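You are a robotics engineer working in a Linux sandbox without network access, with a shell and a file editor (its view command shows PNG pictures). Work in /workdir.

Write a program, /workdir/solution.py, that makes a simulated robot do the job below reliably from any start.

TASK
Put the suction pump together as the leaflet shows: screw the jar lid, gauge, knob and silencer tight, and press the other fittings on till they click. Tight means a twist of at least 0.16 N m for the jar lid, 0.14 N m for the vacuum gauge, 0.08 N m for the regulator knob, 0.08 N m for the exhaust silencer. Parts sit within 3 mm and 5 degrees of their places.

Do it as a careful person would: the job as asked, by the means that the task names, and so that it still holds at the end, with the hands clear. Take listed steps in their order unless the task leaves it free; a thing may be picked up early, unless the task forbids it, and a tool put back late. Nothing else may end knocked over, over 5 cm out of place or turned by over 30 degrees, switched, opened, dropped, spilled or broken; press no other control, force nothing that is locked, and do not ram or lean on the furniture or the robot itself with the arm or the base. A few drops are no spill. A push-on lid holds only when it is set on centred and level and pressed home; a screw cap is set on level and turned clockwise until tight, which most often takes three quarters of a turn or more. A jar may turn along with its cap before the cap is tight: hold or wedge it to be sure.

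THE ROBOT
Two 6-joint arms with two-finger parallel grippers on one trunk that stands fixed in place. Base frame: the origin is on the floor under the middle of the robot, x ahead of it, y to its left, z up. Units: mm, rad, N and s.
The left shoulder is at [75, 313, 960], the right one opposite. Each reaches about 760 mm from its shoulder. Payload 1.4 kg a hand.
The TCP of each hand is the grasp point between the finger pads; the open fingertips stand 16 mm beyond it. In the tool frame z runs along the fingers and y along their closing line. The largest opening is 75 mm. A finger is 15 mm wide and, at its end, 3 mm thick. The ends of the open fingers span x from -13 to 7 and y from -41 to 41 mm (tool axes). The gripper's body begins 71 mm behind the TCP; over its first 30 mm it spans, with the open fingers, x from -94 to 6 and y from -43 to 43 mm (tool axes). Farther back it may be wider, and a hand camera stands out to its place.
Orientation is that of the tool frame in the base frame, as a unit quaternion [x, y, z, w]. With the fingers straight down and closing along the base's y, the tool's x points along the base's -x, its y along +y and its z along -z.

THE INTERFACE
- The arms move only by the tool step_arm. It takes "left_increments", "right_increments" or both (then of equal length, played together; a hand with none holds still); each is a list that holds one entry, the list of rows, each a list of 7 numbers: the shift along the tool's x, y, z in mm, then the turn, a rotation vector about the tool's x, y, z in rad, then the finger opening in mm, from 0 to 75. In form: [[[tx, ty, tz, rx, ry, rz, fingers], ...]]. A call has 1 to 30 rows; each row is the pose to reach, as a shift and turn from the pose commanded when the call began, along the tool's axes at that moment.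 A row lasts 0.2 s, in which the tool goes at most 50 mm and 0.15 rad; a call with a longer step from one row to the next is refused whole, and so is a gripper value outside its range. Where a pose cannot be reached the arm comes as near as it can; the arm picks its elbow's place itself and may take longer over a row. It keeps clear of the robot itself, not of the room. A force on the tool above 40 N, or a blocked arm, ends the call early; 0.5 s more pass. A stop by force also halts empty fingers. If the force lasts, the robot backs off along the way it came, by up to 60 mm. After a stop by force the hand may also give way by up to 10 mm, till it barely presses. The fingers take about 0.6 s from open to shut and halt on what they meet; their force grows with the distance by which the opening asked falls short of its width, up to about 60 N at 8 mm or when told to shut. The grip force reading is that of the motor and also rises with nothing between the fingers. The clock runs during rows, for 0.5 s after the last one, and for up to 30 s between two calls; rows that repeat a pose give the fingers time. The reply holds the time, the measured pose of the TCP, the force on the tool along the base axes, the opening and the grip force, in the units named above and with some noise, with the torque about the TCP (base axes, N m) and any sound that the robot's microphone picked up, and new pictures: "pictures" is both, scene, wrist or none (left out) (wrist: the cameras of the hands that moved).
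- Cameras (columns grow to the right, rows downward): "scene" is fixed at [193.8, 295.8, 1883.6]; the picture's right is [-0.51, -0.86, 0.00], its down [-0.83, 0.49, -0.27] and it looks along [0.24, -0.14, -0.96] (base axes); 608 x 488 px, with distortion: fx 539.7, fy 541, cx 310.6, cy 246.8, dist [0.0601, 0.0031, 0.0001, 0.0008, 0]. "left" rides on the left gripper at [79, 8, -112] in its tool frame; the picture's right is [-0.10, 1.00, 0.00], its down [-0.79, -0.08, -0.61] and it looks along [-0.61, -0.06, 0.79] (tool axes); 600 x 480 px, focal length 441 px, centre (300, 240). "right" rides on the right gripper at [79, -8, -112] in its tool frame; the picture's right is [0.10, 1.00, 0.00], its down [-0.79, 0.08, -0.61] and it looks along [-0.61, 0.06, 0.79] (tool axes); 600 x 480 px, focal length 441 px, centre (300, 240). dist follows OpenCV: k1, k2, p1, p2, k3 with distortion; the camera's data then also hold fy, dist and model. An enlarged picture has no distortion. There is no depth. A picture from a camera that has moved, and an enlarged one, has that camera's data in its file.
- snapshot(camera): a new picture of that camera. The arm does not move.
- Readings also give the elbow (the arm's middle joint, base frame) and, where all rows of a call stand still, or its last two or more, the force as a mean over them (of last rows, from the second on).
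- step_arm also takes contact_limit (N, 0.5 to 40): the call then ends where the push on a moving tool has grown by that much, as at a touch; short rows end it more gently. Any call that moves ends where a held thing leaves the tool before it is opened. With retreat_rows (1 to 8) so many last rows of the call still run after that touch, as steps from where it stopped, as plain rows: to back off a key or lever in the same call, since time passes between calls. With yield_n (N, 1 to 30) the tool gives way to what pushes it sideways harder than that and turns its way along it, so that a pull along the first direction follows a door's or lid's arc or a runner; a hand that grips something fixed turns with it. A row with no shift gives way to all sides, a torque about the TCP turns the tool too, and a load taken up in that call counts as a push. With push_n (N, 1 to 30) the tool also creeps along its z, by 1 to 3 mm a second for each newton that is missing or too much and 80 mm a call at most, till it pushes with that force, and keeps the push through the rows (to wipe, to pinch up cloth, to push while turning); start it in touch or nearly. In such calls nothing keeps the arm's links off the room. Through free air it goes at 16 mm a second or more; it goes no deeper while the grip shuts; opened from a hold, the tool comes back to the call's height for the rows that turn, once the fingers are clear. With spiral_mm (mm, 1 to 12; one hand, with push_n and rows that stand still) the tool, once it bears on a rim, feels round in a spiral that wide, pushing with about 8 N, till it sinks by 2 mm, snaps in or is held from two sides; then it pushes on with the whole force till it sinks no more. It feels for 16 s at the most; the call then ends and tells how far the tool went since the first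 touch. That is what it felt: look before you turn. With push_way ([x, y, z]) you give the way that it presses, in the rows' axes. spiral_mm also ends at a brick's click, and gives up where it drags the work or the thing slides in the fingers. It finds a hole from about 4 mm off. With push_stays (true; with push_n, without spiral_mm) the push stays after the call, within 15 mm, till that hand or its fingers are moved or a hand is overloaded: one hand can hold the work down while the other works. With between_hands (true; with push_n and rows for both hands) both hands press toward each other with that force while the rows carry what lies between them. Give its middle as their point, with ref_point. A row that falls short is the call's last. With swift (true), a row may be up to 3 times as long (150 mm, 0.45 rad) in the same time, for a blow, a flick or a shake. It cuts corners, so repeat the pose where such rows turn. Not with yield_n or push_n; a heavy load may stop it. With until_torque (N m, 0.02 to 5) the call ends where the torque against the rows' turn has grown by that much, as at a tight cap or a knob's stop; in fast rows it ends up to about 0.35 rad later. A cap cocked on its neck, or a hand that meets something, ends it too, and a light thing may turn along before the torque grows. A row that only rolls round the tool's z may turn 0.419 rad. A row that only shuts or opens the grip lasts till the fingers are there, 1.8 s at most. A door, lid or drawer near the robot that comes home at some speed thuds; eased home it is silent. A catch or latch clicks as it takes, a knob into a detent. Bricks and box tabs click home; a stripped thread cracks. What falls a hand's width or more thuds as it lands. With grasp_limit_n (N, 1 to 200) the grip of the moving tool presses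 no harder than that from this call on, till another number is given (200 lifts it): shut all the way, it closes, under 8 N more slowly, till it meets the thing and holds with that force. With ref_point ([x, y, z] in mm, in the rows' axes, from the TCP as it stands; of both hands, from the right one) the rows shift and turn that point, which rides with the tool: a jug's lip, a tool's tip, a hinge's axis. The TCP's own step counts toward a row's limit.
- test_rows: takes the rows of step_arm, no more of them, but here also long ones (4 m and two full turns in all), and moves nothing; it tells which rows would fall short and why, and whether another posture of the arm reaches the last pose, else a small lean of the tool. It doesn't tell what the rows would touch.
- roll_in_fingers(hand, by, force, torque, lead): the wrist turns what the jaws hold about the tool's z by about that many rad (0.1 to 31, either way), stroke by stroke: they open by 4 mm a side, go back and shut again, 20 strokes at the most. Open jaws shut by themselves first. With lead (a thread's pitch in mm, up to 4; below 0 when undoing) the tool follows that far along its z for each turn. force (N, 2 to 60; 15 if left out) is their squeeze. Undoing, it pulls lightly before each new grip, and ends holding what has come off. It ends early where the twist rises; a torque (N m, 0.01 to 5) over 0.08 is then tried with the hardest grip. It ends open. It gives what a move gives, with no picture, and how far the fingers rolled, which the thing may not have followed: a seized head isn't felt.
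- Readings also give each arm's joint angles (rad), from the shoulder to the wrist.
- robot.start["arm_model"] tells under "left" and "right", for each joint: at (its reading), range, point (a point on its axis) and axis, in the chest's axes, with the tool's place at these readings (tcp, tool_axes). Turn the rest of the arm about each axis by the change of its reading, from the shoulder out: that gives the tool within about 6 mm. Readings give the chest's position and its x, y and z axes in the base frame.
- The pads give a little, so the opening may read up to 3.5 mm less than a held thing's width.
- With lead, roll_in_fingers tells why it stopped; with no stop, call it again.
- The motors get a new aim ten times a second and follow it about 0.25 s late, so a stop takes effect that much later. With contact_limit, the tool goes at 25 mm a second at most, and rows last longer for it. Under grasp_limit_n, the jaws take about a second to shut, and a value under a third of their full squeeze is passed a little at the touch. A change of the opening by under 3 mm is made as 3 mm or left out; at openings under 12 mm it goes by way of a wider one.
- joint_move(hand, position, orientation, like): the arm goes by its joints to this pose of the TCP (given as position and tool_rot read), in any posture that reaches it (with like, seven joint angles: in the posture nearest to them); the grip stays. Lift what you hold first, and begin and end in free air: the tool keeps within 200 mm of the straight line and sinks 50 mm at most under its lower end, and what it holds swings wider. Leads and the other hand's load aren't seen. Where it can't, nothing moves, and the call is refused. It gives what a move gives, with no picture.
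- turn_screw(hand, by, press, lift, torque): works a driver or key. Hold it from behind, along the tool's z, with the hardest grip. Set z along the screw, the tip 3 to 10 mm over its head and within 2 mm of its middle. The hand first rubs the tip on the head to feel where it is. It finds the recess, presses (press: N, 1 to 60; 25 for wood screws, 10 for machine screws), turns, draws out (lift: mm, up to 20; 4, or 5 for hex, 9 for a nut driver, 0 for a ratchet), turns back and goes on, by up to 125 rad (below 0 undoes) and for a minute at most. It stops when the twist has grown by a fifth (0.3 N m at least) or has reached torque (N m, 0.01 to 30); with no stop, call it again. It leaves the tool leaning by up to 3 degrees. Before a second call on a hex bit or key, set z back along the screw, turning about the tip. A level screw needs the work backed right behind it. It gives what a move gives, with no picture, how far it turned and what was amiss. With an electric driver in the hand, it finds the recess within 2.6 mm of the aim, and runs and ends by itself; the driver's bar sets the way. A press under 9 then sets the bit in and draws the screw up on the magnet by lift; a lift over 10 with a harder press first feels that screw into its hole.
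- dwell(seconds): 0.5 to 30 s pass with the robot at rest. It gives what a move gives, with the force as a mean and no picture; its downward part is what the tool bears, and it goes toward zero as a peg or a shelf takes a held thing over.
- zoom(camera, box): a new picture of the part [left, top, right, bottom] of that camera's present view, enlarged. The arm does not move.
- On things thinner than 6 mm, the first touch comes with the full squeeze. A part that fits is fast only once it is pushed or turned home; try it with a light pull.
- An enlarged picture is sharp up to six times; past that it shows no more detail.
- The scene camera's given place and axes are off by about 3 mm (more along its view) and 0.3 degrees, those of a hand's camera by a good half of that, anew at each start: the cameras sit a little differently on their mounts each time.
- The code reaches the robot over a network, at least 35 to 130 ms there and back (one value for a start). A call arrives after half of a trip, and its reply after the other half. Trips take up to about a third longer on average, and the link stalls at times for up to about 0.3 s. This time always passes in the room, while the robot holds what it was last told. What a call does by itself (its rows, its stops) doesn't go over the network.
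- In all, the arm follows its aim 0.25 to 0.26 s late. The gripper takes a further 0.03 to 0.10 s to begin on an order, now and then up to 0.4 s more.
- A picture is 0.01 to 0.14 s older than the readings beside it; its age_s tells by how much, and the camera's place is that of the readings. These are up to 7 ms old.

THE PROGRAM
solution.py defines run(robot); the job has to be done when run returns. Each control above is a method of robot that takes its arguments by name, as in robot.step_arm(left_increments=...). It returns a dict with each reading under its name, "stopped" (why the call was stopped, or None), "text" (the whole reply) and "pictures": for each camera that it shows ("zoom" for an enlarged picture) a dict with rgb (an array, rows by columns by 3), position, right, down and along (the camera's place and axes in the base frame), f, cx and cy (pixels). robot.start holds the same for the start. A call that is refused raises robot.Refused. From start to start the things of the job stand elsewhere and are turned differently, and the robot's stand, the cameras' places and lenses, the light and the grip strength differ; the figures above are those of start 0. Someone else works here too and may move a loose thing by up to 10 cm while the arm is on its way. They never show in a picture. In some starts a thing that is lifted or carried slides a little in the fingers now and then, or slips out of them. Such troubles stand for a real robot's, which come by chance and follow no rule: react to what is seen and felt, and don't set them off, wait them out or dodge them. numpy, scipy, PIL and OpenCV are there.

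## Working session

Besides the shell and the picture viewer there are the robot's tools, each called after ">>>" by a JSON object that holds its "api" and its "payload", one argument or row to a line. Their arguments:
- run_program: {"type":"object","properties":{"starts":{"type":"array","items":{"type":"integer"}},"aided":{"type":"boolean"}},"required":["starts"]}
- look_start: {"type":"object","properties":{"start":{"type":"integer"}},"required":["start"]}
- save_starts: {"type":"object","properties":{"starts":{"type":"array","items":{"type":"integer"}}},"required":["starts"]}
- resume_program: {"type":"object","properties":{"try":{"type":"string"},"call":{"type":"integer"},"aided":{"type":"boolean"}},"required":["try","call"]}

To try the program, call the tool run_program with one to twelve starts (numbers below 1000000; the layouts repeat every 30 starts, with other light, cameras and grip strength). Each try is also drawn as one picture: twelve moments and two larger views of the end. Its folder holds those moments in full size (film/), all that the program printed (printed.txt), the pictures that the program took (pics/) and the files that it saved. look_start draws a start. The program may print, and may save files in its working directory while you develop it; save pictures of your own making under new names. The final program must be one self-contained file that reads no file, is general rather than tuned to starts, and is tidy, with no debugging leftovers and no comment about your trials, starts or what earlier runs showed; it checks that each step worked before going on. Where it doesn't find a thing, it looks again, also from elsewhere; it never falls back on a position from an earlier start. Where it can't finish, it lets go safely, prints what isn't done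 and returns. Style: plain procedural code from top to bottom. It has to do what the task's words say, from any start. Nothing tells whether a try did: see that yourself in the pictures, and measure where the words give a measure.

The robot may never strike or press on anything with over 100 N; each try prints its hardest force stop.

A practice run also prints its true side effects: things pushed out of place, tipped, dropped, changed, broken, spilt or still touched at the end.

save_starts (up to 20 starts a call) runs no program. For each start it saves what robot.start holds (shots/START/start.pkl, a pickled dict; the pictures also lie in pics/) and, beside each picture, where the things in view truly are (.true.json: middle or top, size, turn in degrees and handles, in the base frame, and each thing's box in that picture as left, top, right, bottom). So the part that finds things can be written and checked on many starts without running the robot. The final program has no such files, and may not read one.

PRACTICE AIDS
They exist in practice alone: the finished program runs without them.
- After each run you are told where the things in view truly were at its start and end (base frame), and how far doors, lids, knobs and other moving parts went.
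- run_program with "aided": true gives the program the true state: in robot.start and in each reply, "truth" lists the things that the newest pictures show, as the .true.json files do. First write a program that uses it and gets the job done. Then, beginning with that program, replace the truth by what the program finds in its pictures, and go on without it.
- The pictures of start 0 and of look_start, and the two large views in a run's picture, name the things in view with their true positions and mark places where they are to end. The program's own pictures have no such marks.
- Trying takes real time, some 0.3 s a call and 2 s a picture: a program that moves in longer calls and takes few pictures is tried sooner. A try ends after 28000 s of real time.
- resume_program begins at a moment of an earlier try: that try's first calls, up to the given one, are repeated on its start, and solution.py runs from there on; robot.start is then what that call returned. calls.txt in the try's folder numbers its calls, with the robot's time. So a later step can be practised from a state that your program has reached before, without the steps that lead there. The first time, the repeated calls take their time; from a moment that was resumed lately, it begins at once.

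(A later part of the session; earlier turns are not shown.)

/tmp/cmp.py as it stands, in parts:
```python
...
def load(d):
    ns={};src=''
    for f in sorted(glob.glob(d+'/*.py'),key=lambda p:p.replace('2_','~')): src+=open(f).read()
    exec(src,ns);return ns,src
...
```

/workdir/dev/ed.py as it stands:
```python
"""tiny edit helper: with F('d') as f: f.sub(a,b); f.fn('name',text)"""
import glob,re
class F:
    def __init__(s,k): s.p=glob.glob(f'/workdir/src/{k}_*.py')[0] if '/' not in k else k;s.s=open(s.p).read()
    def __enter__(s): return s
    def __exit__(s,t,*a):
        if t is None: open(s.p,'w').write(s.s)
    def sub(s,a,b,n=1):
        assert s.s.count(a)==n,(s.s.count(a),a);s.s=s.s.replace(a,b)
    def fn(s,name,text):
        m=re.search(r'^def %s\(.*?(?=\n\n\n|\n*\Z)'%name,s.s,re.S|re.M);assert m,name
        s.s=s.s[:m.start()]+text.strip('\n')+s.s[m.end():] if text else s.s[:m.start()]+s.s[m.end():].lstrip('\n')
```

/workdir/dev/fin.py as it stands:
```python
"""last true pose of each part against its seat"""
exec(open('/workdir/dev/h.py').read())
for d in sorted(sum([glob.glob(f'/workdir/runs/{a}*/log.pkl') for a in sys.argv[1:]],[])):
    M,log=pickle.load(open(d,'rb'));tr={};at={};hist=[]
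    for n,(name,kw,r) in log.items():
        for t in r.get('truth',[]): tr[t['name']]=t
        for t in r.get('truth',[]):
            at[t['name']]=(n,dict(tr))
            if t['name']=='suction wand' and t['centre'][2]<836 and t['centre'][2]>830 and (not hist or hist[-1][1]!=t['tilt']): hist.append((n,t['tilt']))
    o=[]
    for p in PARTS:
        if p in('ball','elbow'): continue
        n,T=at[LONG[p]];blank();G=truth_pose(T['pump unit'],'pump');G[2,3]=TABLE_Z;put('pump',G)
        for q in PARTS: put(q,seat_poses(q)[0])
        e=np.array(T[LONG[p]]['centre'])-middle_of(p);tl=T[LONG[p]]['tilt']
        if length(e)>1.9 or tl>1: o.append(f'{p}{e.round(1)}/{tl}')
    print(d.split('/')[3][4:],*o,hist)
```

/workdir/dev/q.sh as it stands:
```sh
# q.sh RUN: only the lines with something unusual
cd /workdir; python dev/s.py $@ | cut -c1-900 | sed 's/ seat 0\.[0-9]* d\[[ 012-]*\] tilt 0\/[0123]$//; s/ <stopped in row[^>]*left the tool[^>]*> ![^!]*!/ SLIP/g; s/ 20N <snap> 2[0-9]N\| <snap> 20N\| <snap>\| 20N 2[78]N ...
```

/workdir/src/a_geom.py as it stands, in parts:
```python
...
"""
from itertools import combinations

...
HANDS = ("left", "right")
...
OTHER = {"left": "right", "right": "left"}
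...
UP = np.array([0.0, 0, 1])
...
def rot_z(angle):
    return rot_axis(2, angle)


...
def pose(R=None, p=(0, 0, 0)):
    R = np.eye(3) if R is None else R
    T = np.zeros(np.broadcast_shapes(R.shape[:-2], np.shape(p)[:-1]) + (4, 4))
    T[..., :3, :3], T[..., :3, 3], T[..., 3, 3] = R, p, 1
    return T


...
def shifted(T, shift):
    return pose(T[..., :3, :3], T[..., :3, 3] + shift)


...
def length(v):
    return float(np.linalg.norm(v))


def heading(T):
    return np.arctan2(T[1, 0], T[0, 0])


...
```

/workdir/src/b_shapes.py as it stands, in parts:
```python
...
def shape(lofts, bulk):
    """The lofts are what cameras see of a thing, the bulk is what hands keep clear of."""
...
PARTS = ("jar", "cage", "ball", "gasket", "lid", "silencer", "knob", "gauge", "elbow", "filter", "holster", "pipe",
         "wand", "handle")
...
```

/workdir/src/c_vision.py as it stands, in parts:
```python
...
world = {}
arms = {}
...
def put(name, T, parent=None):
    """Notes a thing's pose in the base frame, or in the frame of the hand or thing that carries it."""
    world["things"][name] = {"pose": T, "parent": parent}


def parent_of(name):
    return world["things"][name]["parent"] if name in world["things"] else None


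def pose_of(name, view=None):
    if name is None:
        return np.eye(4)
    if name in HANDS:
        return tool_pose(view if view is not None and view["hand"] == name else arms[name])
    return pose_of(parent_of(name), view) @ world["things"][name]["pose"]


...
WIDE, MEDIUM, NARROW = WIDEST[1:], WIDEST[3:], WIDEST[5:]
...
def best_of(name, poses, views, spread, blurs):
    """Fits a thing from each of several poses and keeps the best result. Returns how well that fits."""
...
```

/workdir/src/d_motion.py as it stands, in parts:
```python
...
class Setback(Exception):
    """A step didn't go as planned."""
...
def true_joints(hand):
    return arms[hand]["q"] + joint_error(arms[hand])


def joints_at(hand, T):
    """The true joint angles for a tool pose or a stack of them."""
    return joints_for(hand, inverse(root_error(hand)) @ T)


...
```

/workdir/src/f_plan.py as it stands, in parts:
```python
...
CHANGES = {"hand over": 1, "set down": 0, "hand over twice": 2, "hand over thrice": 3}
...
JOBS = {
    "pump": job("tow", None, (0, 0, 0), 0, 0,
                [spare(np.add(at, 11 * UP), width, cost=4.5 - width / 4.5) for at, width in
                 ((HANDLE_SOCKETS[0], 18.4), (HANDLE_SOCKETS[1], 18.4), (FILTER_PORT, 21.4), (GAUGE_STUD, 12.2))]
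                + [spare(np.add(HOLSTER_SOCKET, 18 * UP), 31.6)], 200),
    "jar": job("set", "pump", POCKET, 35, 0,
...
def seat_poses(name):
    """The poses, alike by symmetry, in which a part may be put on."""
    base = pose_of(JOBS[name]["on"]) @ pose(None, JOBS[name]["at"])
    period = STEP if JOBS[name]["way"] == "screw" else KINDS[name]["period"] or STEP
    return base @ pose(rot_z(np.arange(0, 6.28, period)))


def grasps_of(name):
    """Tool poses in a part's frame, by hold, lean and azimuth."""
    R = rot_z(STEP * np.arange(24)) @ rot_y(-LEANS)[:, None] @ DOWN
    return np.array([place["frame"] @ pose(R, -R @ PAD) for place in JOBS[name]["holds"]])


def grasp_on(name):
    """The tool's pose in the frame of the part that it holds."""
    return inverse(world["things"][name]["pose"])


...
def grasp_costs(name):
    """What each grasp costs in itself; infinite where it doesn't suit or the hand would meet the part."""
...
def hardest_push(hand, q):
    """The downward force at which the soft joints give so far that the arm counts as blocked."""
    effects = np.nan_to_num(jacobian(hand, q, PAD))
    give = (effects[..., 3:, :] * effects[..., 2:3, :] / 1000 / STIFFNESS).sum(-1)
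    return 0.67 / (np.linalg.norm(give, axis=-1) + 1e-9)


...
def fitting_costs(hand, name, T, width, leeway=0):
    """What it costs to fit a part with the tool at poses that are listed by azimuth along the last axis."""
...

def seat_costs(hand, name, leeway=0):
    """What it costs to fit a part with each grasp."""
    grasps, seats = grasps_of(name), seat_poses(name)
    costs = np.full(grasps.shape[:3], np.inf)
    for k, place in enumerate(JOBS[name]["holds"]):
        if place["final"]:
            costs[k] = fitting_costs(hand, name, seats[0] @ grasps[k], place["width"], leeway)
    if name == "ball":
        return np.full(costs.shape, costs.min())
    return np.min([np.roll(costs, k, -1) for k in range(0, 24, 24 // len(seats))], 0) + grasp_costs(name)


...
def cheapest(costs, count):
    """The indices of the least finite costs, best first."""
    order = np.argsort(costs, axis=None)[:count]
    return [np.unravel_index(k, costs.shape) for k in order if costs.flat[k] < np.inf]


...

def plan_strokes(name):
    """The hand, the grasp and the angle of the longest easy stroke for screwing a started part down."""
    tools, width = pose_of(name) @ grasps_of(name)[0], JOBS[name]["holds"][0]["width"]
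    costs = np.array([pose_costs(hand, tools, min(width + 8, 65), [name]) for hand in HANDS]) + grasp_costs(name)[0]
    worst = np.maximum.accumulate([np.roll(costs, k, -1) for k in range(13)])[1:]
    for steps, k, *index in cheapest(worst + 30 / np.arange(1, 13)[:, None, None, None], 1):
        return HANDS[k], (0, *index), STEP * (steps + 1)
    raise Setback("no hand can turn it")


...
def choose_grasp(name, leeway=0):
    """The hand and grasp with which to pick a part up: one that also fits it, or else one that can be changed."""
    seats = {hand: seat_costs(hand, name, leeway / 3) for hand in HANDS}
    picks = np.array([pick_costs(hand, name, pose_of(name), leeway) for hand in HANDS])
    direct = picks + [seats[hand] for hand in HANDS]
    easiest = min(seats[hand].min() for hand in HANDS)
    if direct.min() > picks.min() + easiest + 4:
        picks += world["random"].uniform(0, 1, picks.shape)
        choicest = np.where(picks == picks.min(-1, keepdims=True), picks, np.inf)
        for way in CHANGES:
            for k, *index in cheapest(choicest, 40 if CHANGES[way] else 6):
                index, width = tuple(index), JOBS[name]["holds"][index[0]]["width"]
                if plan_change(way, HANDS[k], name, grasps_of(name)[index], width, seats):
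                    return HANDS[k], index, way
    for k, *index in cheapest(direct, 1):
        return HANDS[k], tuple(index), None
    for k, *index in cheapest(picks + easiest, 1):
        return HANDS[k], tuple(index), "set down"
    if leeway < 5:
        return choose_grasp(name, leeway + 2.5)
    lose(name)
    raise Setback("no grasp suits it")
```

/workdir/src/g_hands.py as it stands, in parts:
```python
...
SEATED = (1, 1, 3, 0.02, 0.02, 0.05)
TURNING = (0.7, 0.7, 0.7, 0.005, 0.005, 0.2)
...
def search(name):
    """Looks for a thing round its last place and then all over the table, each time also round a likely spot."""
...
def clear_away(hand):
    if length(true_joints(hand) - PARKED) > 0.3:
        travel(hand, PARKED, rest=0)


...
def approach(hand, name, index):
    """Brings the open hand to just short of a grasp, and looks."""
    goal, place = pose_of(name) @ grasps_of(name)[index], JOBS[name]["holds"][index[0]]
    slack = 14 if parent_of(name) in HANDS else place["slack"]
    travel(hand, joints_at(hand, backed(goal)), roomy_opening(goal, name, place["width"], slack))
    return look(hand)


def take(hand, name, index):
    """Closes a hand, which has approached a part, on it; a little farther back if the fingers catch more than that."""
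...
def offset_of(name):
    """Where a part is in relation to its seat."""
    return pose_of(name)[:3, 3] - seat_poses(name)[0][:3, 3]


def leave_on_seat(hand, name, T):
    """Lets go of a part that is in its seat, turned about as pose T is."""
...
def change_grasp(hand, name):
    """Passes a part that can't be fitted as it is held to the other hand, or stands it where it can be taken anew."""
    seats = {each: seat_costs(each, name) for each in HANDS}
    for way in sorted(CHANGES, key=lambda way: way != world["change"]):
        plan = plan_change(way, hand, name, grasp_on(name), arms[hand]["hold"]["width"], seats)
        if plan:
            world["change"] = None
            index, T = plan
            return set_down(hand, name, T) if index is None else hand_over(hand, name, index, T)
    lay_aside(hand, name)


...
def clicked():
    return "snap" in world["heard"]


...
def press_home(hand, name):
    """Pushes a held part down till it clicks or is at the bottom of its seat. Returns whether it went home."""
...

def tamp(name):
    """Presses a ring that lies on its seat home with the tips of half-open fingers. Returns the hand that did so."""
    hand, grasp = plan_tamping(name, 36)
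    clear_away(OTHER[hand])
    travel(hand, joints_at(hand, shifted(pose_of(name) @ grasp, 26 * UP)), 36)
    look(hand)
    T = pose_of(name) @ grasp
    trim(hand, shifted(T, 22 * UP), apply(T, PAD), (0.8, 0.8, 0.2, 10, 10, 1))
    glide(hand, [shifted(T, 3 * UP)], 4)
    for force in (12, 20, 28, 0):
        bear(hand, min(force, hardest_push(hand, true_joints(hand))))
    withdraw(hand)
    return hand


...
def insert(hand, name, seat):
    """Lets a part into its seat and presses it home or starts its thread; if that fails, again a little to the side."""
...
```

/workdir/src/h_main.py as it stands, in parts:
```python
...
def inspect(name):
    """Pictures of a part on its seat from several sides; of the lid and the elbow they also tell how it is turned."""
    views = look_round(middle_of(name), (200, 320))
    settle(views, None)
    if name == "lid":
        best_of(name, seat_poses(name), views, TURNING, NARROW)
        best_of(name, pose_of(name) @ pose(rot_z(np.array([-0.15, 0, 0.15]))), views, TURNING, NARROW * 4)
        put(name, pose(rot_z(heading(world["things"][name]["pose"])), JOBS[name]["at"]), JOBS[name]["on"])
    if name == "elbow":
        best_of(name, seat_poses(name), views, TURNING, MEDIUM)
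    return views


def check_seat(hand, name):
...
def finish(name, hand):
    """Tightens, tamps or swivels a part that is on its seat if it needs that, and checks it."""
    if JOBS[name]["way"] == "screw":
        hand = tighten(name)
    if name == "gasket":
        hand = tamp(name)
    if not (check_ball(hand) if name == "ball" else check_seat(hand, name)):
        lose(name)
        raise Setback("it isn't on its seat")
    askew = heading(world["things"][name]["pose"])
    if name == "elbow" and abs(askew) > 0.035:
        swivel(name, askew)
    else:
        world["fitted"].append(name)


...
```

```bash
cd /workdir && export OMP_NUM_THREADS=1 OPENBLAS_NUM_THREADS=1 && bash dev/q.sh 050 | grep -v "end; real"; python dev/fin.py 050; awk '/== elbow/{p=1} /== filter/{p=0} p' runs/050_start123/o.txt | cut -c1-150 | head -70
```

```text
## 050_start103 166 #80 survey [] [('lid', [-2.0, 4.0, -1.0, 152.0, 120.0])]
333s #171 lid: l0/-150(hand over) !the lid doesn't show where it was! {True 4 d[ 1 -1 0] tilt 2/0 [358, 422, 764] 0} l0/20 L#186 in4 st:l/40/135 T544 T545
819s #363 gauge: r0/20 !the gauge doesn't show where it was! <right hand out of reach, approached as far as the arm can: r> !the right arm didn't get where it was sent! SEARCH#374 {True 28 d[ 2 -3 1] tilt 2/0 [282, -365, 759] 0} r0/20 R#441 in3 st:l/0/180 T714 T723
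1065s #482 elbow: l0/0(set down) L#487 r0/40 R#500 in8 seat 0.69 d[ 0 -1 0] tilt 0/1 <swivel 3.4 [52.0, 48.0]> st:l/30/30
The pump is assembled.
## 050_start122 168 #80 survey [] [('handle', [1.0, -1.0, -0.0, -4.0, 0.0])]
The pump is assembled.
## 050_start123 166 #81 survey [] [] <towed left 2 [488. 169. 802.] [493.0, 182.0, 799.0]> <towed right 2 [471. 148. 802.] [473.0, 161.0, 799.0]> <towed right 1 [434. 134. 802.] [458.0, 121.0, 799.0]>
511s #262 cage: l0/30 SLIP SEARCH#273 {True 4 d[ 1 1 -1] tilt 71/71 [628, 377, 759] 71} l0/-50 L#290 in-1
1198s #573 elbow: r5/75(hand over) R#584 L#594 in10 20N 22N in2 20N 22N in5 20N 22N in7 20N 21N in7 20N 21N !it holds fast in its seat! seat 0.71 d[0 1 0] tilt 1/5 <swivel 7.8 [47.0, 38.0]> st:l/30/30 seat 0.73 d[ 1 1 -1] tilt 1/4
1645s #819 handle: r1/-90(hand over) R#829 <right hand out of reach, approached as far as the arm can: r> L#840 in5
The pump is assembled.
## 050_start124 168 #80 survey [] [('handle', [2.0, 1.0, -3.0, -6.0, -1.0])]
250s #120 ball: l0/10 !the fingers closed to 0 mm, which isn't its width! l0/10 !it has shifted! l0/0 L#136 in-1
984s #491 elbow: l2/20 !it has shifted! l2/20 L#508 in7
The pump is assembled.
## 050_start125 165 #80 survey [] []
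1326s #687 handle: r2/30(hand over thrice) R#693 L#702 !the fingers closed to 0 mm, which isn't its width! L#714 !something is in the hand's way! L#722 !the fingers closed to 0 mm, which isn't its width! L#732 R#743 L#754 in4
The pump is assembled.
## 050_start127 161 #80 survey [] []
851s #392 elbow: l0/-11(set down) L#397 l0/20 L#408 in9 seat 0.74 d[0 1 0] tilt 0/0 <swivel 2.4 [40.0, 38.0]> st:l/30/30
The pump is assembled.
## 050_start133 166 #80 survey ['elbow'] [('gauge', [0.0, -3.0, 8.0, 2.0, 0.0])]
783s #357 gauge: r0/20 !it has shifted! r0/20 R#365 in3 st:l/0/180 T717 T722
897s #406 elbow: SEARCH#406 {True 28 d[ 0 -2 -3] tilt 1/0 [260, 286, 757] 0} l0/0(set down) L#469 l0/30 L#482 in8 seat 0.64 d[ 0 -1 -1] tilt 0/1 <swivel -2.4 [29.0, 31.0]> st:l/30/30
The pump is assembled.
## 050_start139 170 #80 survey [] []
414s #207 silencer: l3/90(hand over) l3/90(hand over) !the silencer doesn't show where it was! {True 4 d[0 1 0] tilt 89/90 [489, -211, 757] 90} l3/90(hand over) l3/90(hand over) !the fingers closed to 0 mm, which isn't its width! r3/-70(hand over) r3/-70(hand over) !the silencer doesn't show where it was! {True 4 d[-1 -1 -1] tilt 90/90 [496, -221, 757] 90} r1/-90(hand over) r1/-90(hand over) !the silencer doesn't show where it was! {True 4 d[-1 0 1] tilt 90/90 [496, -221, 757] 90} l1/90(set down) l1/90(set down) !it has shifted! r3/-90(hand over) !something is in the hand's way! l1/90(set down) l1/90(set down) L#276 r0/63 !the silencer doesn't show where it was! {True 4 d[ 1 -1 0] tilt 90/90 [336, 39, 753] 90} r0/63 R#305 in3 st:l/20/135 T730 T737
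1193s #509 filter: l0/20 !it has shifted! l0/20 L#517 in8
1269s #551 pipe: r4/180(hand over) R#558 L#568 R#579 in14 20N 25N 26N in10
1392s #610 wand: l0/63 L#620 in2 seat 0.67 NO d[0 0 0] tilt 0/3 !it isn't on its seat! SEARCH#640 {True 4 d[0 0 0] tilt 4/3 [484, 278, 833] 3} l0/10 L#653 in3
1518s #670 handle: r2/55(hand over) !it has shifted! r2/55(hand over) !the fingers closed to 19 mm, which isn't its width! r2/55(hand over) !the fingers closed to 19 mm, which isn't its width! r1/55(hand over) R#707 L#715 in4
The pump is assembled.
start103 [(636, 0)]
start122 [(535, 1), (536, 0)]
start123 [(808, 1), (810, 0)]
start124 holster[ 0.1  1.9 -0.8]/0 [(628, 0)]
start125 [(677, 0)]
start127 [(542, 1), (543, 0)]
start133 wand[ 1.6  1.2 -0.3]/3 [(613, 3)]
start139 [(630, 1), (631, 3), (661, 0)]
1198 #573 == elbow None
1198 #573 grasp right 5 75 14 hand over
1213 #577 look r pump 0.00/0 d[ 2 -2  0] tilt 0/0 e1
1220 #582 trim [-1.1  0.9 -3.8] -> [-0.1 -0.1 -5.2] 0.7deg 4
1221 #583 took 7.6 0.74/100 d[ 0 -3  0] tilt 0/0
1223 #584 lifted 47 45
1223 #584 == elbow right
1234 #587 look r pump 0.73/266 held 0.76/74 d[0 2 0] tilt 74/74 e5
1242 #589 look l pump 0.62/193 d[0 1 0] tilt 74/74 e4
1245 #591 trim [ 1.2  1.6 -1.9] -> [ 0.   0.7 -1.1] 0.3deg 1
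1246 #592 took 13.7 0.77/67 d[0 1 1] tilt 74/74
1250 #594 == elbow left
1258 #597 look l pump 0.00/0 held 0.22/91 d[ 0 -1  0] tilt 1/1 e2
1260 #599 look l pump 0.50/16 held 0.27/91 d[ 1 -1  0] tilt 0/1 e10
1262 #600 trim [-2.2 -0.3 -2.3] -> [-0.4 -0.3 -0.6] 0.5deg 1
1264 #601 lead_in True [ 2.3 -0.   9.8] F [-0. -0.  2.]
1266 #603 bear 7 [ 0.7 -0.5  7.4] 0.1deg F [1. 1. 6.]
1268 #604 bear 14 [-3.   1.1  1.7] 1.3deg F [ 5. -2. 10.]
1269 #605 bear 20 [-5.9  1.9 -3.9] 2.0deg F [ 4. -2. 15.]
1270 #606 bear 22 [-6.5  2.8 -8.5] 2.5deg F [ 2. -1. 19.]
1272 #607 bear 0 [-0.1  0.3  2.2] 0.4deg F [-1.  0.  3.]
1274 #609 look l pump 0.15/43 held 0.14/76 d[ 3 -1 -4] tilt 2/1 e6
1279 #613 trim [ 2.  -1.3 11.8] -> [ 0.6 -0.2 -0.5] 0.6deg 4
1281 #614 lead_in True [-0.7  1.   2.4] F [-0.  1.  1.]
1283 #616 bear 7 [-2.   0.8  0.6] 1.2deg F [ 2. -1.  5.]
1285 #617 bear 14 [-3.1  1.2 -2.3] 1.6deg F [ 3. -1. 11.]
1286 #618 bear 20 [-5.1  0.7 -8. ] 2.2deg F [ 4. -2. 15.]
1288 #619 bear 22 [ -5.1   1.3 -12.1] 2.6deg F [ 4. -1. 19.]
1290 #620 bear 0 [ 2.3 -0.7 -1.5] 0.4deg F [-1.  1.  2.]
1292 #622 look l pump 0.34/42 held 0.13/76 d[ 5 -2 -1] tilt 2/1 e8
1296 #626 trim [ 2.9 -2.3  9.9] -> [ 3.3 -0.8  9. ] 2.0deg 4
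1298 #627 lead_in True [ 1.4 -0.2  5.3] F [0. 1. 2.]
1301 #629 bear 7 [1.  0.6 4.4] 0.3deg F [ 1. -2.  4.]
1302 #630 bear 14 [-1.2  0.4  1. ] 1.0deg F [ 4. -2. 10.]
1303 #631 bear 20 [-2.4  0.9 -5.4] 1.5deg F [ 3. -2. 16.]
1305 #632 bear 22 [ -3.4   1.4 -10.7] 2.2deg F [ 3. -2. 18.]
1307 #633 bear 0 [ 4.  -0.6  1.7] 0.5deg F [0. 1. 3.]
1309 #635 look l pump 0.50/47 held 0.14/78 d[ 4 -3  0] tilt 1/1 e4
1314 #639 trim [ 4.   0.7 10.2] -> [3.5 0.4 9.6] 1.4deg 4
1316 #640 lead_in True [ 2.2 -0.4  6.6] F [ 0. -1.  2.]
1318 #642 bear 7 [1.6 1.  5.3] 0.2deg F [ 2. -1.  5.]
1319 #643 bear 14 [0.  1.3 1.5] 0.8deg F [ 3. -2. 10.]
1320 #644 bear 20 [-2.   1.  -3.2] 1.4deg F [ 4. -2. 15.]
1322 #645 bear 21 [-3.3 -0.1 -6. ] 1.8deg F [ 4. -1. 18.]
1324 #646 bear 0 [ 3.3 -1.8  3.2] 0.4deg F [0. 0. 1.]
1326 #648 look l pump 0.49/43 held 0.12/81 d[ 5 -5  0] tilt 1/1 e3
1331 #652 trim [ 0.2  1.  10.4] -> [ 1.1 -0.2  9.4] 1.7deg 4
1333 #653 lead_in True [ 0.4 -1.   6.9] F [ 1. -1.  1.]
1335 #655 bear 7 [-0.1 -0.2  6. ] 0.1deg F [-0. -1.  4.]
1336 #656 bear 14 [-0.6  1.   2.3] 0.4deg F [ 3. -2. 10.]
1338 #657 bear 20 [-2.4  0.5 -3.9] 1.0deg F [ 7. -4. 15.]
1339 #658 bear 21 [-2.9  0.3 -8. ] 1.4deg F [ 3. -2. 18.]
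1341 #659 bear 0 [ 3.8 -2.6  2.5] 0.9deg F [-1. -0.  2.]
1344 #661 bear 0 [-2.3 -0.2  8.3] 2.1deg F [ 2. -2. -0.]
elbow: it holds fast in its seat
1360 #671 == elbow lid
   seat elbow 0.71  d[0 1 0] tilt 1/5
1376 #679 TEXT swivel 7.8 [47.0, 38.0]
1376 #679 strokes left 30 30
1382 #681 look l pump 0.66/138 d[0 1 0] tilt 1/5 e2
1385 #683 trim [ 0.  -1.5 -1.5] -> [ 0.3 -1.1 -1.2] 0.3deg 1
1390 #685 turn False 7/8 Mz 0.08 grip 29.4
1393 #687 == elbow lid
   seat elbow 0.73  d[ 1  1 -1] tilt 1/4
```

```bash
cd /workdir && export OMP_NUM_THREADS=1 OPENBLAS_NUM_THREADS=1 && cat > /tmp/sn.py <<'EOF'
import glob,re,collections
C=collections.defaultdict(list)
for f in sorted(glob.glob('/workdir/runs/0[345][0-9]_*/o.txt')):
    if int(f.split('/')[3][:3])<36: continue
    L=open(f).read().split('\n');n=None
    for i,l in enumerate(L):
        m=re.search(r'== (\w+)',l)
        if m: n=m[1]
        if 'heard: snap' in l:
            m=re.search(r'bear (\d+)',L[i+1]);C[n].append(int(m[1]) if m else -1)
for n,v in C.items(): print(n,sorted(collections.Counter(v).items()))
EOF
python /tmp/sn.py; cat > /tmp/hp.py <<'EOF'
exec(open('/workdir/dev/h.py').read())
for d in sorted(sum([glob.glob(f'/workdir/runs/{a}*/looks.pkl') for a in sys.argv[1:]],[])):
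    L=pickle.load(open(d,'rb'));o={}
    for k,(v,b,(w,a),n,tr) in L.items():
        world.clear();world.update(w);arms.update(a)
        if n in PARTS and JOBS[n]['way']=='press' and n not in o and parent_of(n) in HANDS and length(offset_of(n))<28:
            h=parent_of(n);used=hardest_push(h,true_joints(h));best=(np.inf,0)
            c0=fitting_costs(h,n,seat_poses(n)@grasp_on(n),arms[h]['opening'],2).min()
            for hh in HANDS:
                for S in seat_poses(n)[:2]:
                    T=S@grasps_of(n)
                    for j,pl in enumerate(JOBS[n]['holds']):
                        if pl['final']:
                            c=fitting_costs(hh,n,T[j],pl['width'])+grasp_costs(n)[j]
                            for i in cheapest(c,1): best=min(best,(c[i],hardest_push(hh,joints_at(hh,T[j][i]))))
            o[n]='%s %.0fN(c%.0f)/best %.0fN(c%.0f)'%(n,used,c0,best[1],best[0]) if used<33 or c0>best[0]+6 else ''
    if any(o.values()): print(d.split('/')[3],*[x for x in o.values() if x],sep=' | ')
EOF
python /tmp/hp.py 047 048 049 050
```

```text
elbow [(20, 4), (23, 1), (25, 57)]
filter [(-1, 1), (20, 19), (25, 42), (30, 1)]
pipe [(20, 10), (23, 1), (25, 41), (27, 1), (30, 10)]
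handle [(14, 4), (20, 36), (25, 25), (33, 1)]
047_start70 | elbow 29N(c6)/best 28N(c7)
047_start72 | pipe 46N(cinf)/best 44N(c2)
047_start76 | handle 30N(c5)/best 77N(c1)
047_start77 | elbow 32N(c3)/best 36N(c3)
048_start91 | elbow 29N(c7)/best 28N(c8) | pipe 29N(c12)/best 35N(c3)
048_start92 | pipe 53N(cinf)/best 45N(c1)
048_start94 | handle 29N(c6)/best 29N(c6)
048_start95 | pipe 27N(c30)/best 43N(c1)
048_start96 | elbow 27N(c9)/best 29N(c7)
048_start97 | pipe 31N(c9)/best 53N(c1)
048_start99 | elbow 29N(c6)/best 29N(c7)
049_start100 | elbow 30N(c4)/best 31N(c5)
049_start106 | handle 30N(c5)/best 55N(c1)
049_start109 | handle 42N(cinf)/best 62N(c1)
050_start123 | elbow 22N(c73)/best 41N(c2)
050_start124 | handle 29N(c6)/best 29N(c6)
050_start125 | pipe 37N(cinf)/best 43N(c1)
050_start127 | pipe 31N(c9)/best 54N(c1)
050_start139 | pipe 27N(c32)/best 90N(c1) | handle 39N(cinf)/best 62N(c1)
```

```bash
cd /workdir && export OMP_NUM_THREADS=1 OPENBLAS_NUM_THREADS=1 && rm -rf src_050 && cp -r src src_050 && cat > /tmp/e3.py <<'EOF'
import sys; sys.path.insert(0,'/workdir/dev')
from ed import F
with F('a') as f: f.sub('from itertools import combinations','from itertools import combinations, product')
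with F('f') as f:
    f.fn('seat_costs','''
def costs_on_seat(hand, name, seat, leeway):
    """What it costs to fit a part at one seat pose with each grasp, leaving aside how that suits the part itself."""
    grasps = grasps_of(name)
    costs = np.full(grasps.shape[:3], np.inf)
    for k, place in enumerate(JOBS[name]["holds"]):
        if place["final"]:
            costs[k] = fitting_costs(hand, name, seat @ grasps[k], place["width"], leeway)
    return costs


def seat_costs(hand, name, leeway=0):
    """What it costs to fit a part with each grasp."""
    seats = seat_poses(name)
    costs = costs_on_seat(hand, name, seats[0], leeway)
    if name == "ball":
        return np.full(costs.shape, costs.min())
    return np.min([np.roll(costs, k, -1) for k in range(0, 24, 24 // len(seats))], 0) + grasp_costs(name)


def seat_choices(name, leeway=0):
    """Each hand's costs of fitting a part: with only the grasps that aren't much worse than the best, and with all."""
    seats = {hand: seat_costs(hand, name, leeway) for hand in HANDS}
    limit = min(costs.min() for costs in seats.values()) + 10
    return {hand: np.where(costs < limit, costs, np.inf) for hand, costs in seats.items()}, seats
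''')
    f.sub('''def plan_strokes(name):''','''def plan_pressing(name):
    """The hand and grasp that suit best for pressing home a part that sticks on its seat."""
    costs = np.array([costs_on_seat(hand, name, pose_of(name), 2) for hand in HANDS]) + grasp_costs(name)
    for k, *index in cheapest(costs, 1):
        return HANDS[k], tuple(index)
    raise Setback("no hand can press it home")


def plan_strokes(name):''')
    f.sub('''    seats = {hand: seat_costs(hand, name, leeway / 3) for hand in HANDS}
''','''    good, seats = seat_choices(name, leeway / 3)
''')
    f.sub('for way in CHANGES:','for wanted, way in product((good, seats), CHANGES):')
    f.sub('grasps_of(name)[index], width, seats):','grasps_of(name)[index], width, wanted):')
with F('g') as f:
    f.sub('''    seats = {each: seat_costs(each, name) for each in HANDS}
    for way in sorted(CHANGES, key=lambda way: way != world["change"]):''','''    for seats, way in product(seat_choices(name), sorted(CHANGES, key=lambda way: way != world["change"])):''')
    f.sub('''def tamp(name):''','''def press_again(name):
    """Takes a new grasp on a part that sticks on its seat without a click, and presses. Returns the hand that did so."""
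    hand, index = plan_pressing(name)
    seat = pose_of(name)
    clear_away(OTHER[hand])
    best_of(name, [shifted(seat, 4 * UP)], [approach(hand, name, index)], SEATED, MEDIUM)
    take(hand, name, index)
    try:
        press_home(hand, name)
    finally:
        leave_on_seat(hand, name, seat)
    return hand


def tamp(name):''')
with F('h') as f:
    f.sub('''        put(name, pose(rot_z(heading(world["things"][name]["pose"])), JOBS[name]["at"]), JOBS[name]["on"])
    if name == "elbow":
        best_of(name, seat_poses(name), views, TURNING, MEDIUM)
''','''    if name == "elbow":
        best_of(name, seat_poses(name), views, TURNING, MEDIUM)
    if name in ("lid", "elbow"):
        put(name, pose(rot_z(heading(world["things"][name]["pose"])), JOBS[name]["at"]), JOBS[name]["on"])
''')
    f.sub('''    if name == "gasket":
        hand = tamp(name)''','''    if JOBS[name]["way"] == "press" and not clicked():
        hand = press_again(name)
    if name == "gasket":
        hand = tamp(name)''')
    f.sub('Tightens, tamps or swivels','Tightens, presses, tamps or swivels')
EOF
python /tmp/e3.py; awk 'length>120 {print FILENAME":"FNR}' src/*.py; ls runs/050_start123 | grep cp_ | tr '\n' ' '; sed -n 668,673p runs/050_start123/calls.txt | cut -c1-100
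```

```text
src/g_hands.py:410
cp_172.pkl cp_242.pkl cp_247.pkl cp_261.pkl cp_262.pkl cp_273.pkl cp_281.pkl cp_290.pkl cp_300.pkl cp_301.pkl cp_307.pkl cp_317.pkl cp_319.pkl cp_325.pkl cp_332.pkl cp_344.pkl cp_351.pkl cp_362.pkl cp_397.pkl cp_404.pkl cp_415.pkl cp_444.pkl cp_452.pkl cp_464.pkl cp_524.pkl cp_532.pkl cp_544.pkl cp_573.pkl cp_584.pkl cp_594.pkl cp_671.pkl cp_687.pkl cp_695.pkl cp_701.pkl cp_718.pkl cp_719.pkl cp_728.pkl cp_734.pkl cp_742.pkl cp_756.pkl cp_757.pkl cp_766.pkl cp_776.pkl cp_793.pkl cp_794.pkl cp_800.pkl cp_81.pkl cp_810.pkl cp_819.pkl cp_829.pkl cp_840.pkl cp_854.pkl cp_99.pkl 668 1357.4 s step_arm
669 1357.4 s snapshot
670 1360.5 s step_arm
671 1360.5 s snapshot
672 1366.9 s step_arm
673 1367.0 s snapshot
```

```bash
cd /workdir && ls src dev runs | head -100 && sed -n 395,450p src/g_hands.py && diff -r src_050 src
```

```text
dev:
__pycache__
all0.pkl
all1.pkl
all10.pkl
all11.pkl
all2.pkl
all3.pkl
all6.pkl
all9.pkl
base0.py
body.py
cal0.pkl
cal1.pkl
cal1.py
cal10.pkl
cal11.pkl
cal13.pkl
cal15.pkl
cal18.pkl
cal2.pkl
cal2.py
cal3.pkl
cal4.pkl
cal5.pkl
cal6.pkl
cal7.pkl
cal8.pkl
cal9.pkl
col.py
col2.py
dims.py
dims2.py
drop.py
dry.py
dryall.sh
ed.py
ey.py
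ey2.py
far.py
fb.py
fe.py
fg.py
fin.py
find1.py
find2.py
fit1.py
fit2.py
fit3.py
fs.py
ft.py
full.py
g1.py
g_hands_old.py
h.py
held.py
hm.py
jm.py
lb.py
lb.sh
lb2.py
lf.py
lk.py
lm.py
lm0.pkl
lm1.pkl
lm11.pkl
lm13.pkl
lm2.pkl
lm3.pkl
lm4.pkl
lm7.pkl
lm8.pkl
lm9.pkl
ly.py
m1.py
mesh0.py
mk.sh
mv.py
pb.py
pl.py
pl2.py
pl3.py
pl4.py
q.sh
rb.py
rect.py
rests.py
rewrap.py
rt.py
s.py
sv.py
sv0.pkl
sv1.pkl
sv11.pkl
sv13.pkl
sv2.pkl
sv3.pkl
sv4.pkl
sv7.pkl
    bear(hand, 0)


def press_home(hand, name):
    """Pushes a held part down till it clicks or is at the bottom of its seat. Returns whether it went home."""
    if JOBS[name]["way"] == "set":
        push_down(hand, (11, 19, 28), lambda: offset_of(name)[2] < 1)
        return abs(offset_of(name)[2]) < 4
    if not clicked():
        set_grip(hand, 0)
        push_down(hand, (7, 14, 20, 25, 30, 34, 38), clicked)
    return clicked()


def press_again(name):
    """Takes a new grasp on a part that sticks on its seat without a click, and presses. Returns the hand that did so."""
    hand, index = plan_pressing(name)
    seat = pose_of(name)
    clear_away(OTHER[hand])
    best_of(name, [shifted(seat, 4 * UP)], [approach(hand, name, index)], SEATED, MEDIUM)
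    take(hand, name, index)
    try:
        press_home(hand, name)
    finally:
        leave_on_seat(hand, name, seat)
    return hand


def tamp(name):
    """Presses a ring that lies on its seat home with the tips of half-open fingers. Returns the hand that did so."""
    hand, grasp = plan_tamping(name, 36)
    clear_away(OTHER[hand])
    travel(hand, joints_at(hand, shifted(pose_of(name) @ grasp, 26 * UP)), 36)
    look(hand)
    T = pose_of(name) @ grasp
    trim(hand, shifted(T, 22 * UP), apply(T, PAD), (0.8, 0.8, 0.2, 10, 10, 1))
    glide(hand, [shifted(T, 3 * UP)], 4)
    for force in (12, 20, 28, 0):
        bear(hand, min(force, hardest_push(hand, true_joints(hand))))
    withdraw(hand)
    return hand


def turn(hand, name, T, angles, pace, rest=0, **options):
    """Takes the tool round a seat, by angles counted clockwise from pose T. Returns whether torque stopped it."""
    centre = pose(None, seat_poses(name)[0][:3, 3])
    poses = centre @ pose(rot_z(-angles)) @ inverse(centre) @ T
    return drive(hand, commands_along(hand, joints_at(hand, poses), pace, rest), **options)


def grip_anew(hand, name):
    """Opens the fingers so that a part in its seat can right itself, and closes them again."""
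    T = pose_of(name)
    set_grip(hand, min(arms[hand]["opening"] + 8, 75))
    set_grip(hand, 0, JOBS[name]["squeeze"])
    put(name, pose(swing(T[:3, 2], UP) @ T[:3, :3], T[:3, 3]))
diff -r src_050/a_geom.py src/a_geom.py
5c5
< from itertools import combinations
---
> from itertools import combinations, product
diff -r src_050/f_plan.py src/f_plan.py
170,172c170,172
< def seat_costs(hand, name, leeway=0):
<     """What it costs to fit a part with each grasp."""
<     grasps, seats = grasps_of(name), seat_poses(name)
---
> def costs_on_seat(hand, name, seat, leeway):
>     """What it costs to fit a part at one seat pose with each grasp, leaving aside how that suits the part itself."""
>     grasps = grasps_of(name)
176c176,183
<             costs[k] = fitting_costs(hand, name, seats[0] @ grasps[k], place["width"], leeway)
---
>             costs[k] = fitting_costs(hand, name, seat @ grasps[k], place["width"], leeway)
>     return costs
> 
> 
> def seat_costs(hand, name, leeway=0):
>     """What it costs to fit a part with each grasp."""
>     seats = seat_poses(name)
>     costs = costs_on_seat(hand, name, seats[0], leeway)
181a189,195
> def seat_choices(name, leeway=0):
>     """Each hand's costs of fitting a part: with only the grasps that aren't much worse than the best, and with all."""
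>     seats = {hand: seat_costs(hand, name, leeway) for hand in HANDS}
>     limit = min(costs.min() for costs in seats.values()) + 10
>     return {hand: np.where(costs < limit, costs, np.inf) for hand, costs in seats.items()}, seats
> 
> 
251a266,273
> def plan_pressing(name):
>     """The hand and grasp that suit best for pressing home a part that sticks on its seat."""
>     costs = np.array([costs_on_seat(hand, name, pose_of(name), 2) for hand in HANDS]) + grasp_costs(name)
>     for k, *index in cheapest(costs, 1):
>         return HANDS[k], tuple(index)
>     raise Setback("no hand can press it home")
> 
> 
358c380
<     seats = {hand: seat_costs(hand, name, leeway / 3) for hand in HANDS}
---
>     good, seats = seat_choices(name, leeway / 3)
365c387
<         for way in CHANGES:
---
>         for wanted, way in product((good, seats), CHANGES):
368c390
<                 if plan_change(way, HANDS[k], name, grasps_of(name)[index], width, seats):
---
>                 if plan_change(way, HANDS[k], name, grasps_of(name)[index], width, wanted):
diff -r src_050/g_hands.py src/g_hands.py
317,318c317
<     seats = {each: seat_costs(each, name) for each in HANDS}
<     for way in sorted(CHANGES, key=lambda way: way != world["change"]):
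---
>     for seats, way in product(seat_choices(name), sorted(CHANGES, key=lambda way: way != world["change"])):
407a407,420
> 
> 
> def press_again(name):
>     """Takes a new grasp on a part that sticks on its seat without a click, and presses. Returns the hand that did so."""
>     hand, index = plan_pressing(name)
>     seat = pose_of(name)
>     clear_away(OTHER[hand])
>     best_of(name, [shifted(seat, 4 * UP)], [approach(hand, name, index)], SEATED, MEDIUM)
>     take(hand, name, index)
>     try:
>         press_home(hand, name)
>     finally:
>         leave_on_seat(hand, name, seat)
>     return hand
diff -r src_050/h_main.py src/h_main.py
37d36
<         put(name, pose(rot_z(heading(world["things"][name]["pose"])), JOBS[name]["at"]), JOBS[name]["on"])
39a39,40
>     if name in ("lid", "elbow"):
>         put(name, pose(rot_z(heading(world["things"][name]["pose"])), JOBS[name]["at"]), JOBS[name]["on"])
50c51
<     """Tightens, tamps or swivels a part that is on its seat if it needs that, and checks it."""
---
>     """Tightens, presses, tamps or swivels a part that is on its seat if it needs that, and checks it."""
52a54,55
>     if JOBS[name]["way"] == "press" and not clicked():
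>         hand = press_again(name)
```

```bash
cd /workdir && cat dev/mk.sh dev/dryall.sh dev/q.sh && wc -l src/*.py
```

```text
# mk.sh dev|final|inline [extra code]
cd /workdir
parts() { (cd src; cat a_*.py b_*.py b2_*.py c_*.py c2_*.py d_*.py e_*.py f_*.py g_*.py h_*.py); }
if [ "$1" = final ]; then parts > solution.py
elif [ "$1" = inline ]; then (parts; grep -v '^for _f in' dev/h.py; cat dev/wrap.py; printf "$2\n") > solution.py
else printf "exec(open('/workdir/dev/h.py').read());exec(open('/workdir/dev/wrap.py').read())\n$2\n" > solution.py; fi
export OMP_NUM_THREADS=1 OPENBLAS_NUM_THREADS=1; cd /workdir; python dev/dry.py 0 1 2 3 4 & python dev/dry.py 7 8 9 11 13; wait; python dev/s.py dry | grep '##\|!\|end\|File\|Error' | cut -c1-200 | sed -z 's/_\n/ /g'
# q.sh RUN: only the lines with something unusual
cd /workdir; python dev/s.py $@ | cut -c1-900 | sed 's/ seat 0\.[0-9]* d\[[ 012-]*\] tilt 0\/[0123]$//; s/ <stopped in row[^>]*left the tool[^>]*> ![^!]*!/ SLIP/g; s/ 20N <snap> 2[0-9]N\| <snap> 20N\| <snap>\| 20N 2[78]N$\| 19N$//; s/ 20N 25N 30N 34N 38N/ 38N/g' | grep -v '^[0-9]*s #[0-9]* [a-z]*:\( [lr][0-9/-]*\(([a-z ]*)\)\?\( [LR]#[0-9]*\)*\)* in[-0-9]*\( st:[lr0-9/-]* T\(5[3-6]\|7[0-4]\|21[3-8]\)[0-9] T[0-9]*\)\?$'
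   161 src/a_geom.py
    24 src/b2_colours.py
   228 src/b_shapes.py
   132 src/c2_fallen.py
   515 src/c_vision.py
   347 src/d_motion.py
   165 src/e_survey.py
   399 src/f_plan.py
   536 src/g_hands.py
   140 src/h_main.py
  2647 total
```

```bash
cd /workdir && sed -i 's|"""Takes a new grasp on a part that sticks on its seat without a click, and presses. Returns the hand that did so."""|"""Takes a new grasp on a part that sticks on its seat and presses it home. Returns the hand that did so."""|' src/g_hands.py && awk 'length>120' src/*.py; time bash dev/dryall.sh; cat src/h_main.py
```

```text
## dry0  615 #270 end; real 28 []
## dry11  614 #268 end; real 22 []
## dry13  607 #258 end; real 25 []
## dry1  683 #285 end; real 33 []
## dry2  663 #285 end; real 46 []
## dry3 453s #202 holster: !no grasp suits it! SEARCH#202 SEARCH#202
509s #224 wand: !, leeway / 3)!
  File "/workdir/src/f_plan.py", line 191, in seat_choices
  File "/workdir/src/f_plan.py", line 182, in seat_costs
  File "/workdir/src/f_plan.py", line 74, in seat_poses
  File "/workdir/src/c_vision.py", line 60, in pose_of
    return pose_of(parent_of(name), view) @ world["things"][name]["pose"] !'holster'!
 509 #224 end; real 13 ['holster', 'wand', 'handle']
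## dry4  604 #269 end; real 22 []
## dry7  590 #257 end; real 20 []
## dry8  583 #253 end; real 25 []
## dry9  655 #285 end; real 21 []

# ---------------------------------------------------------------- the job

# What has to be in place before a part, besides the thing that it sits on.
AFTER = {"lid": ("ball", "gasket"), "pipe": ("lid", "filter")}


def check_ball(hand):
    """Looks down the cage for the ball."""
    mouth, here = seat_poses("ball")[0][:3, 3], arms[hand]["q"]
    goal = viewpoint(hand, mouth, (180, 280), lambda q, sight: sight[:, 2] + 0.01 * np.linalg.norm(q - here, axis=1))
    if goal is None:
        raise Setback("the cage can't be looked into")
    travel(hand, goal)
    view = look(hand)
    uv = pixels_of(view, mouth + np.vstack([circle(r, 16) for r in (3, 6, 8)]))
    return (sample(colour_features(view["image"])[..., 0], uv) > 0.25).mean() > 0.08


def shows_on_seat(name, views):
    """Whether views show a part on its seat, and all the way down if neither a click nor a tight thread has told so."""
    noted, seat = dict(world["things"][name]), pose_of(name)
    share = best_of(name, [seat], views, SEATED, MEDIUM)
    miss = difference(pose_of(name), seat)
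    world["things"][name] = noted
    down = JOBS[name]["way"] == "screw" or clicked() or (length(miss[:3]) < 3 and length(miss[3:]) < 0.06)
    return share > 0.25 and down


def inspect(name):
    """Pictures of a part on its seat from several sides; of the lid and the elbow they also tell how it is turned."""
    views = look_round(middle_of(name), (200, 320))
    settle(views, None)
    if name == "lid":
        best_of(name, seat_poses(name), views, TURNING, NARROW)
        best_of(name, pose_of(name) @ pose(rot_z(np.array([-0.15, 0, 0.15]))), views, TURNING, NARROW * 4)
    if name == "elbow":
        best_of(name, seat_poses(name), views, TURNING, MEDIUM)
    if name in ("lid", "elbow"):
        put(name, pose(rot_z(heading(world["things"][name]["pose"])), JOBS[name]["at"]), JOBS[name]["on"])
    return views


def check_seat(hand, name):
    """Looks at a part that has been put on, from several sides if one won't do. Returns whether it sits well."""
    at_a_glance = name not in ("lid", "elbow", "wand") and shows_on_seat(name, [look(hand)])
    return at_a_glance or shows_on_seat(name, inspect(name))


def finish(name, hand):
    """Tightens, presses, tamps or swivels a part that is on its seat if it needs that, and checks it."""
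    if JOBS[name]["way"] == "screw":
        hand = tighten(name)
    if JOBS[name]["way"] == "press" and not clicked():
        hand = press_again(name)
    if name == "gasket":
        hand = tamp(name)
    if not (check_ball(hand) if name == "ball" else check_seat(hand, name)):
        lose(name)
        raise Setback("it isn't on its seat")
    askew = heading(world["things"][name]["pose"])
    if name == "elbow" and abs(askew) > 0.035:
        swivel(name, askew)
    else:
        world["fitted"].append(name)


def recover():
    """Brings both hands back into free air after a setback."""
    for hand in sorted(HANDS, key=lambda each: held_by(each) is not None):
        arm, name = arms[hand], held_by(hand)
        if arm["push"].any():
            bear(hand, 0)
        if not name and arm["grip"] < arm["opening"] - 3:
            set_grip(hand, min(arm["opening"] + 14, 75))
        if name and length(offset_of(name)) < JOBS[name]["entry"] + 10:
            lift(hand, 22)
        if arm_clearance(hand, true_joints(hand)) < 12:
            withdraw(hand)


def advance(name):
    """Takes a part one step further: finds it, picks it up, changes the grasp on it, puts it on or finishes it."""
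    holder = parent_of(name)
    if "pump" in world["lost"]:
        search("pump")
    elif name not in world["things"] or name in world["lost"]:
        search(name)
    elif holder is None:
        pick(name)
    elif holder in HANDS:
        clear_away(OTHER[holder])
        seat = None if world["change"] else best_seat(holder, name)
        if seat is None:
            change_grasp(holder, name)
        else:
            put_on(holder, name, seat)
    else:
        finish(name, min(HANDS, key=lambda hand: length(pose_of(hand)[:3, 3] - middle_of(name))))


def empty_hands():
    """Lays aside what the hands still hold."""
    for hand in HANDS * 3:
        if held_by(hand):
            attempt("making room", clear_away, OTHER[hand])
            if not attempt("laying aside", lay_aside, hand, held_by(hand)):
                attempt("backing off", recover)


def assemble(name):
    searches, world["doubted"] = 0, {}
    for _ in range(24):
        searches = 0 if name in world["things"] else searches + 1
        if name in world["fitted"] or searches > 2:
            return
        if not attempt(name, advance, name):
            attempt("backing off", recover)
            if name == "elbow":
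                attempt("lid", inspect, "lid")
    empty_hands()


def run(robot):
    begin(robot)
    if attempt("looking round", survey) or attempt("looking round again", survey):
        for _ in range(5):
            plan = None if all_seats_in_reach() else plan_towing()
            if not plan:
                break
            if not attempt("pump", tow_pump, *plan):
                attempt("backing off", recover)
            attempt("pump", search, "pump")
        for name in PARTS * 2:
            if all(other in ["pump"] + world["fitted"] for other in (JOBS[name]["on"], *AFTER.get(name, ()))):
                assemble(name)
    for hand in HANDS:
        attempt("parking", clear_away, hand)
    missing = [name for name in PARTS if name not in world["fitted"]]
    print("Not fitted: " + ", ".join(missing) if missing else "The pump is assembled.")
real	2m21.163s
user	4m6.002s
sys	0m3.598s
```

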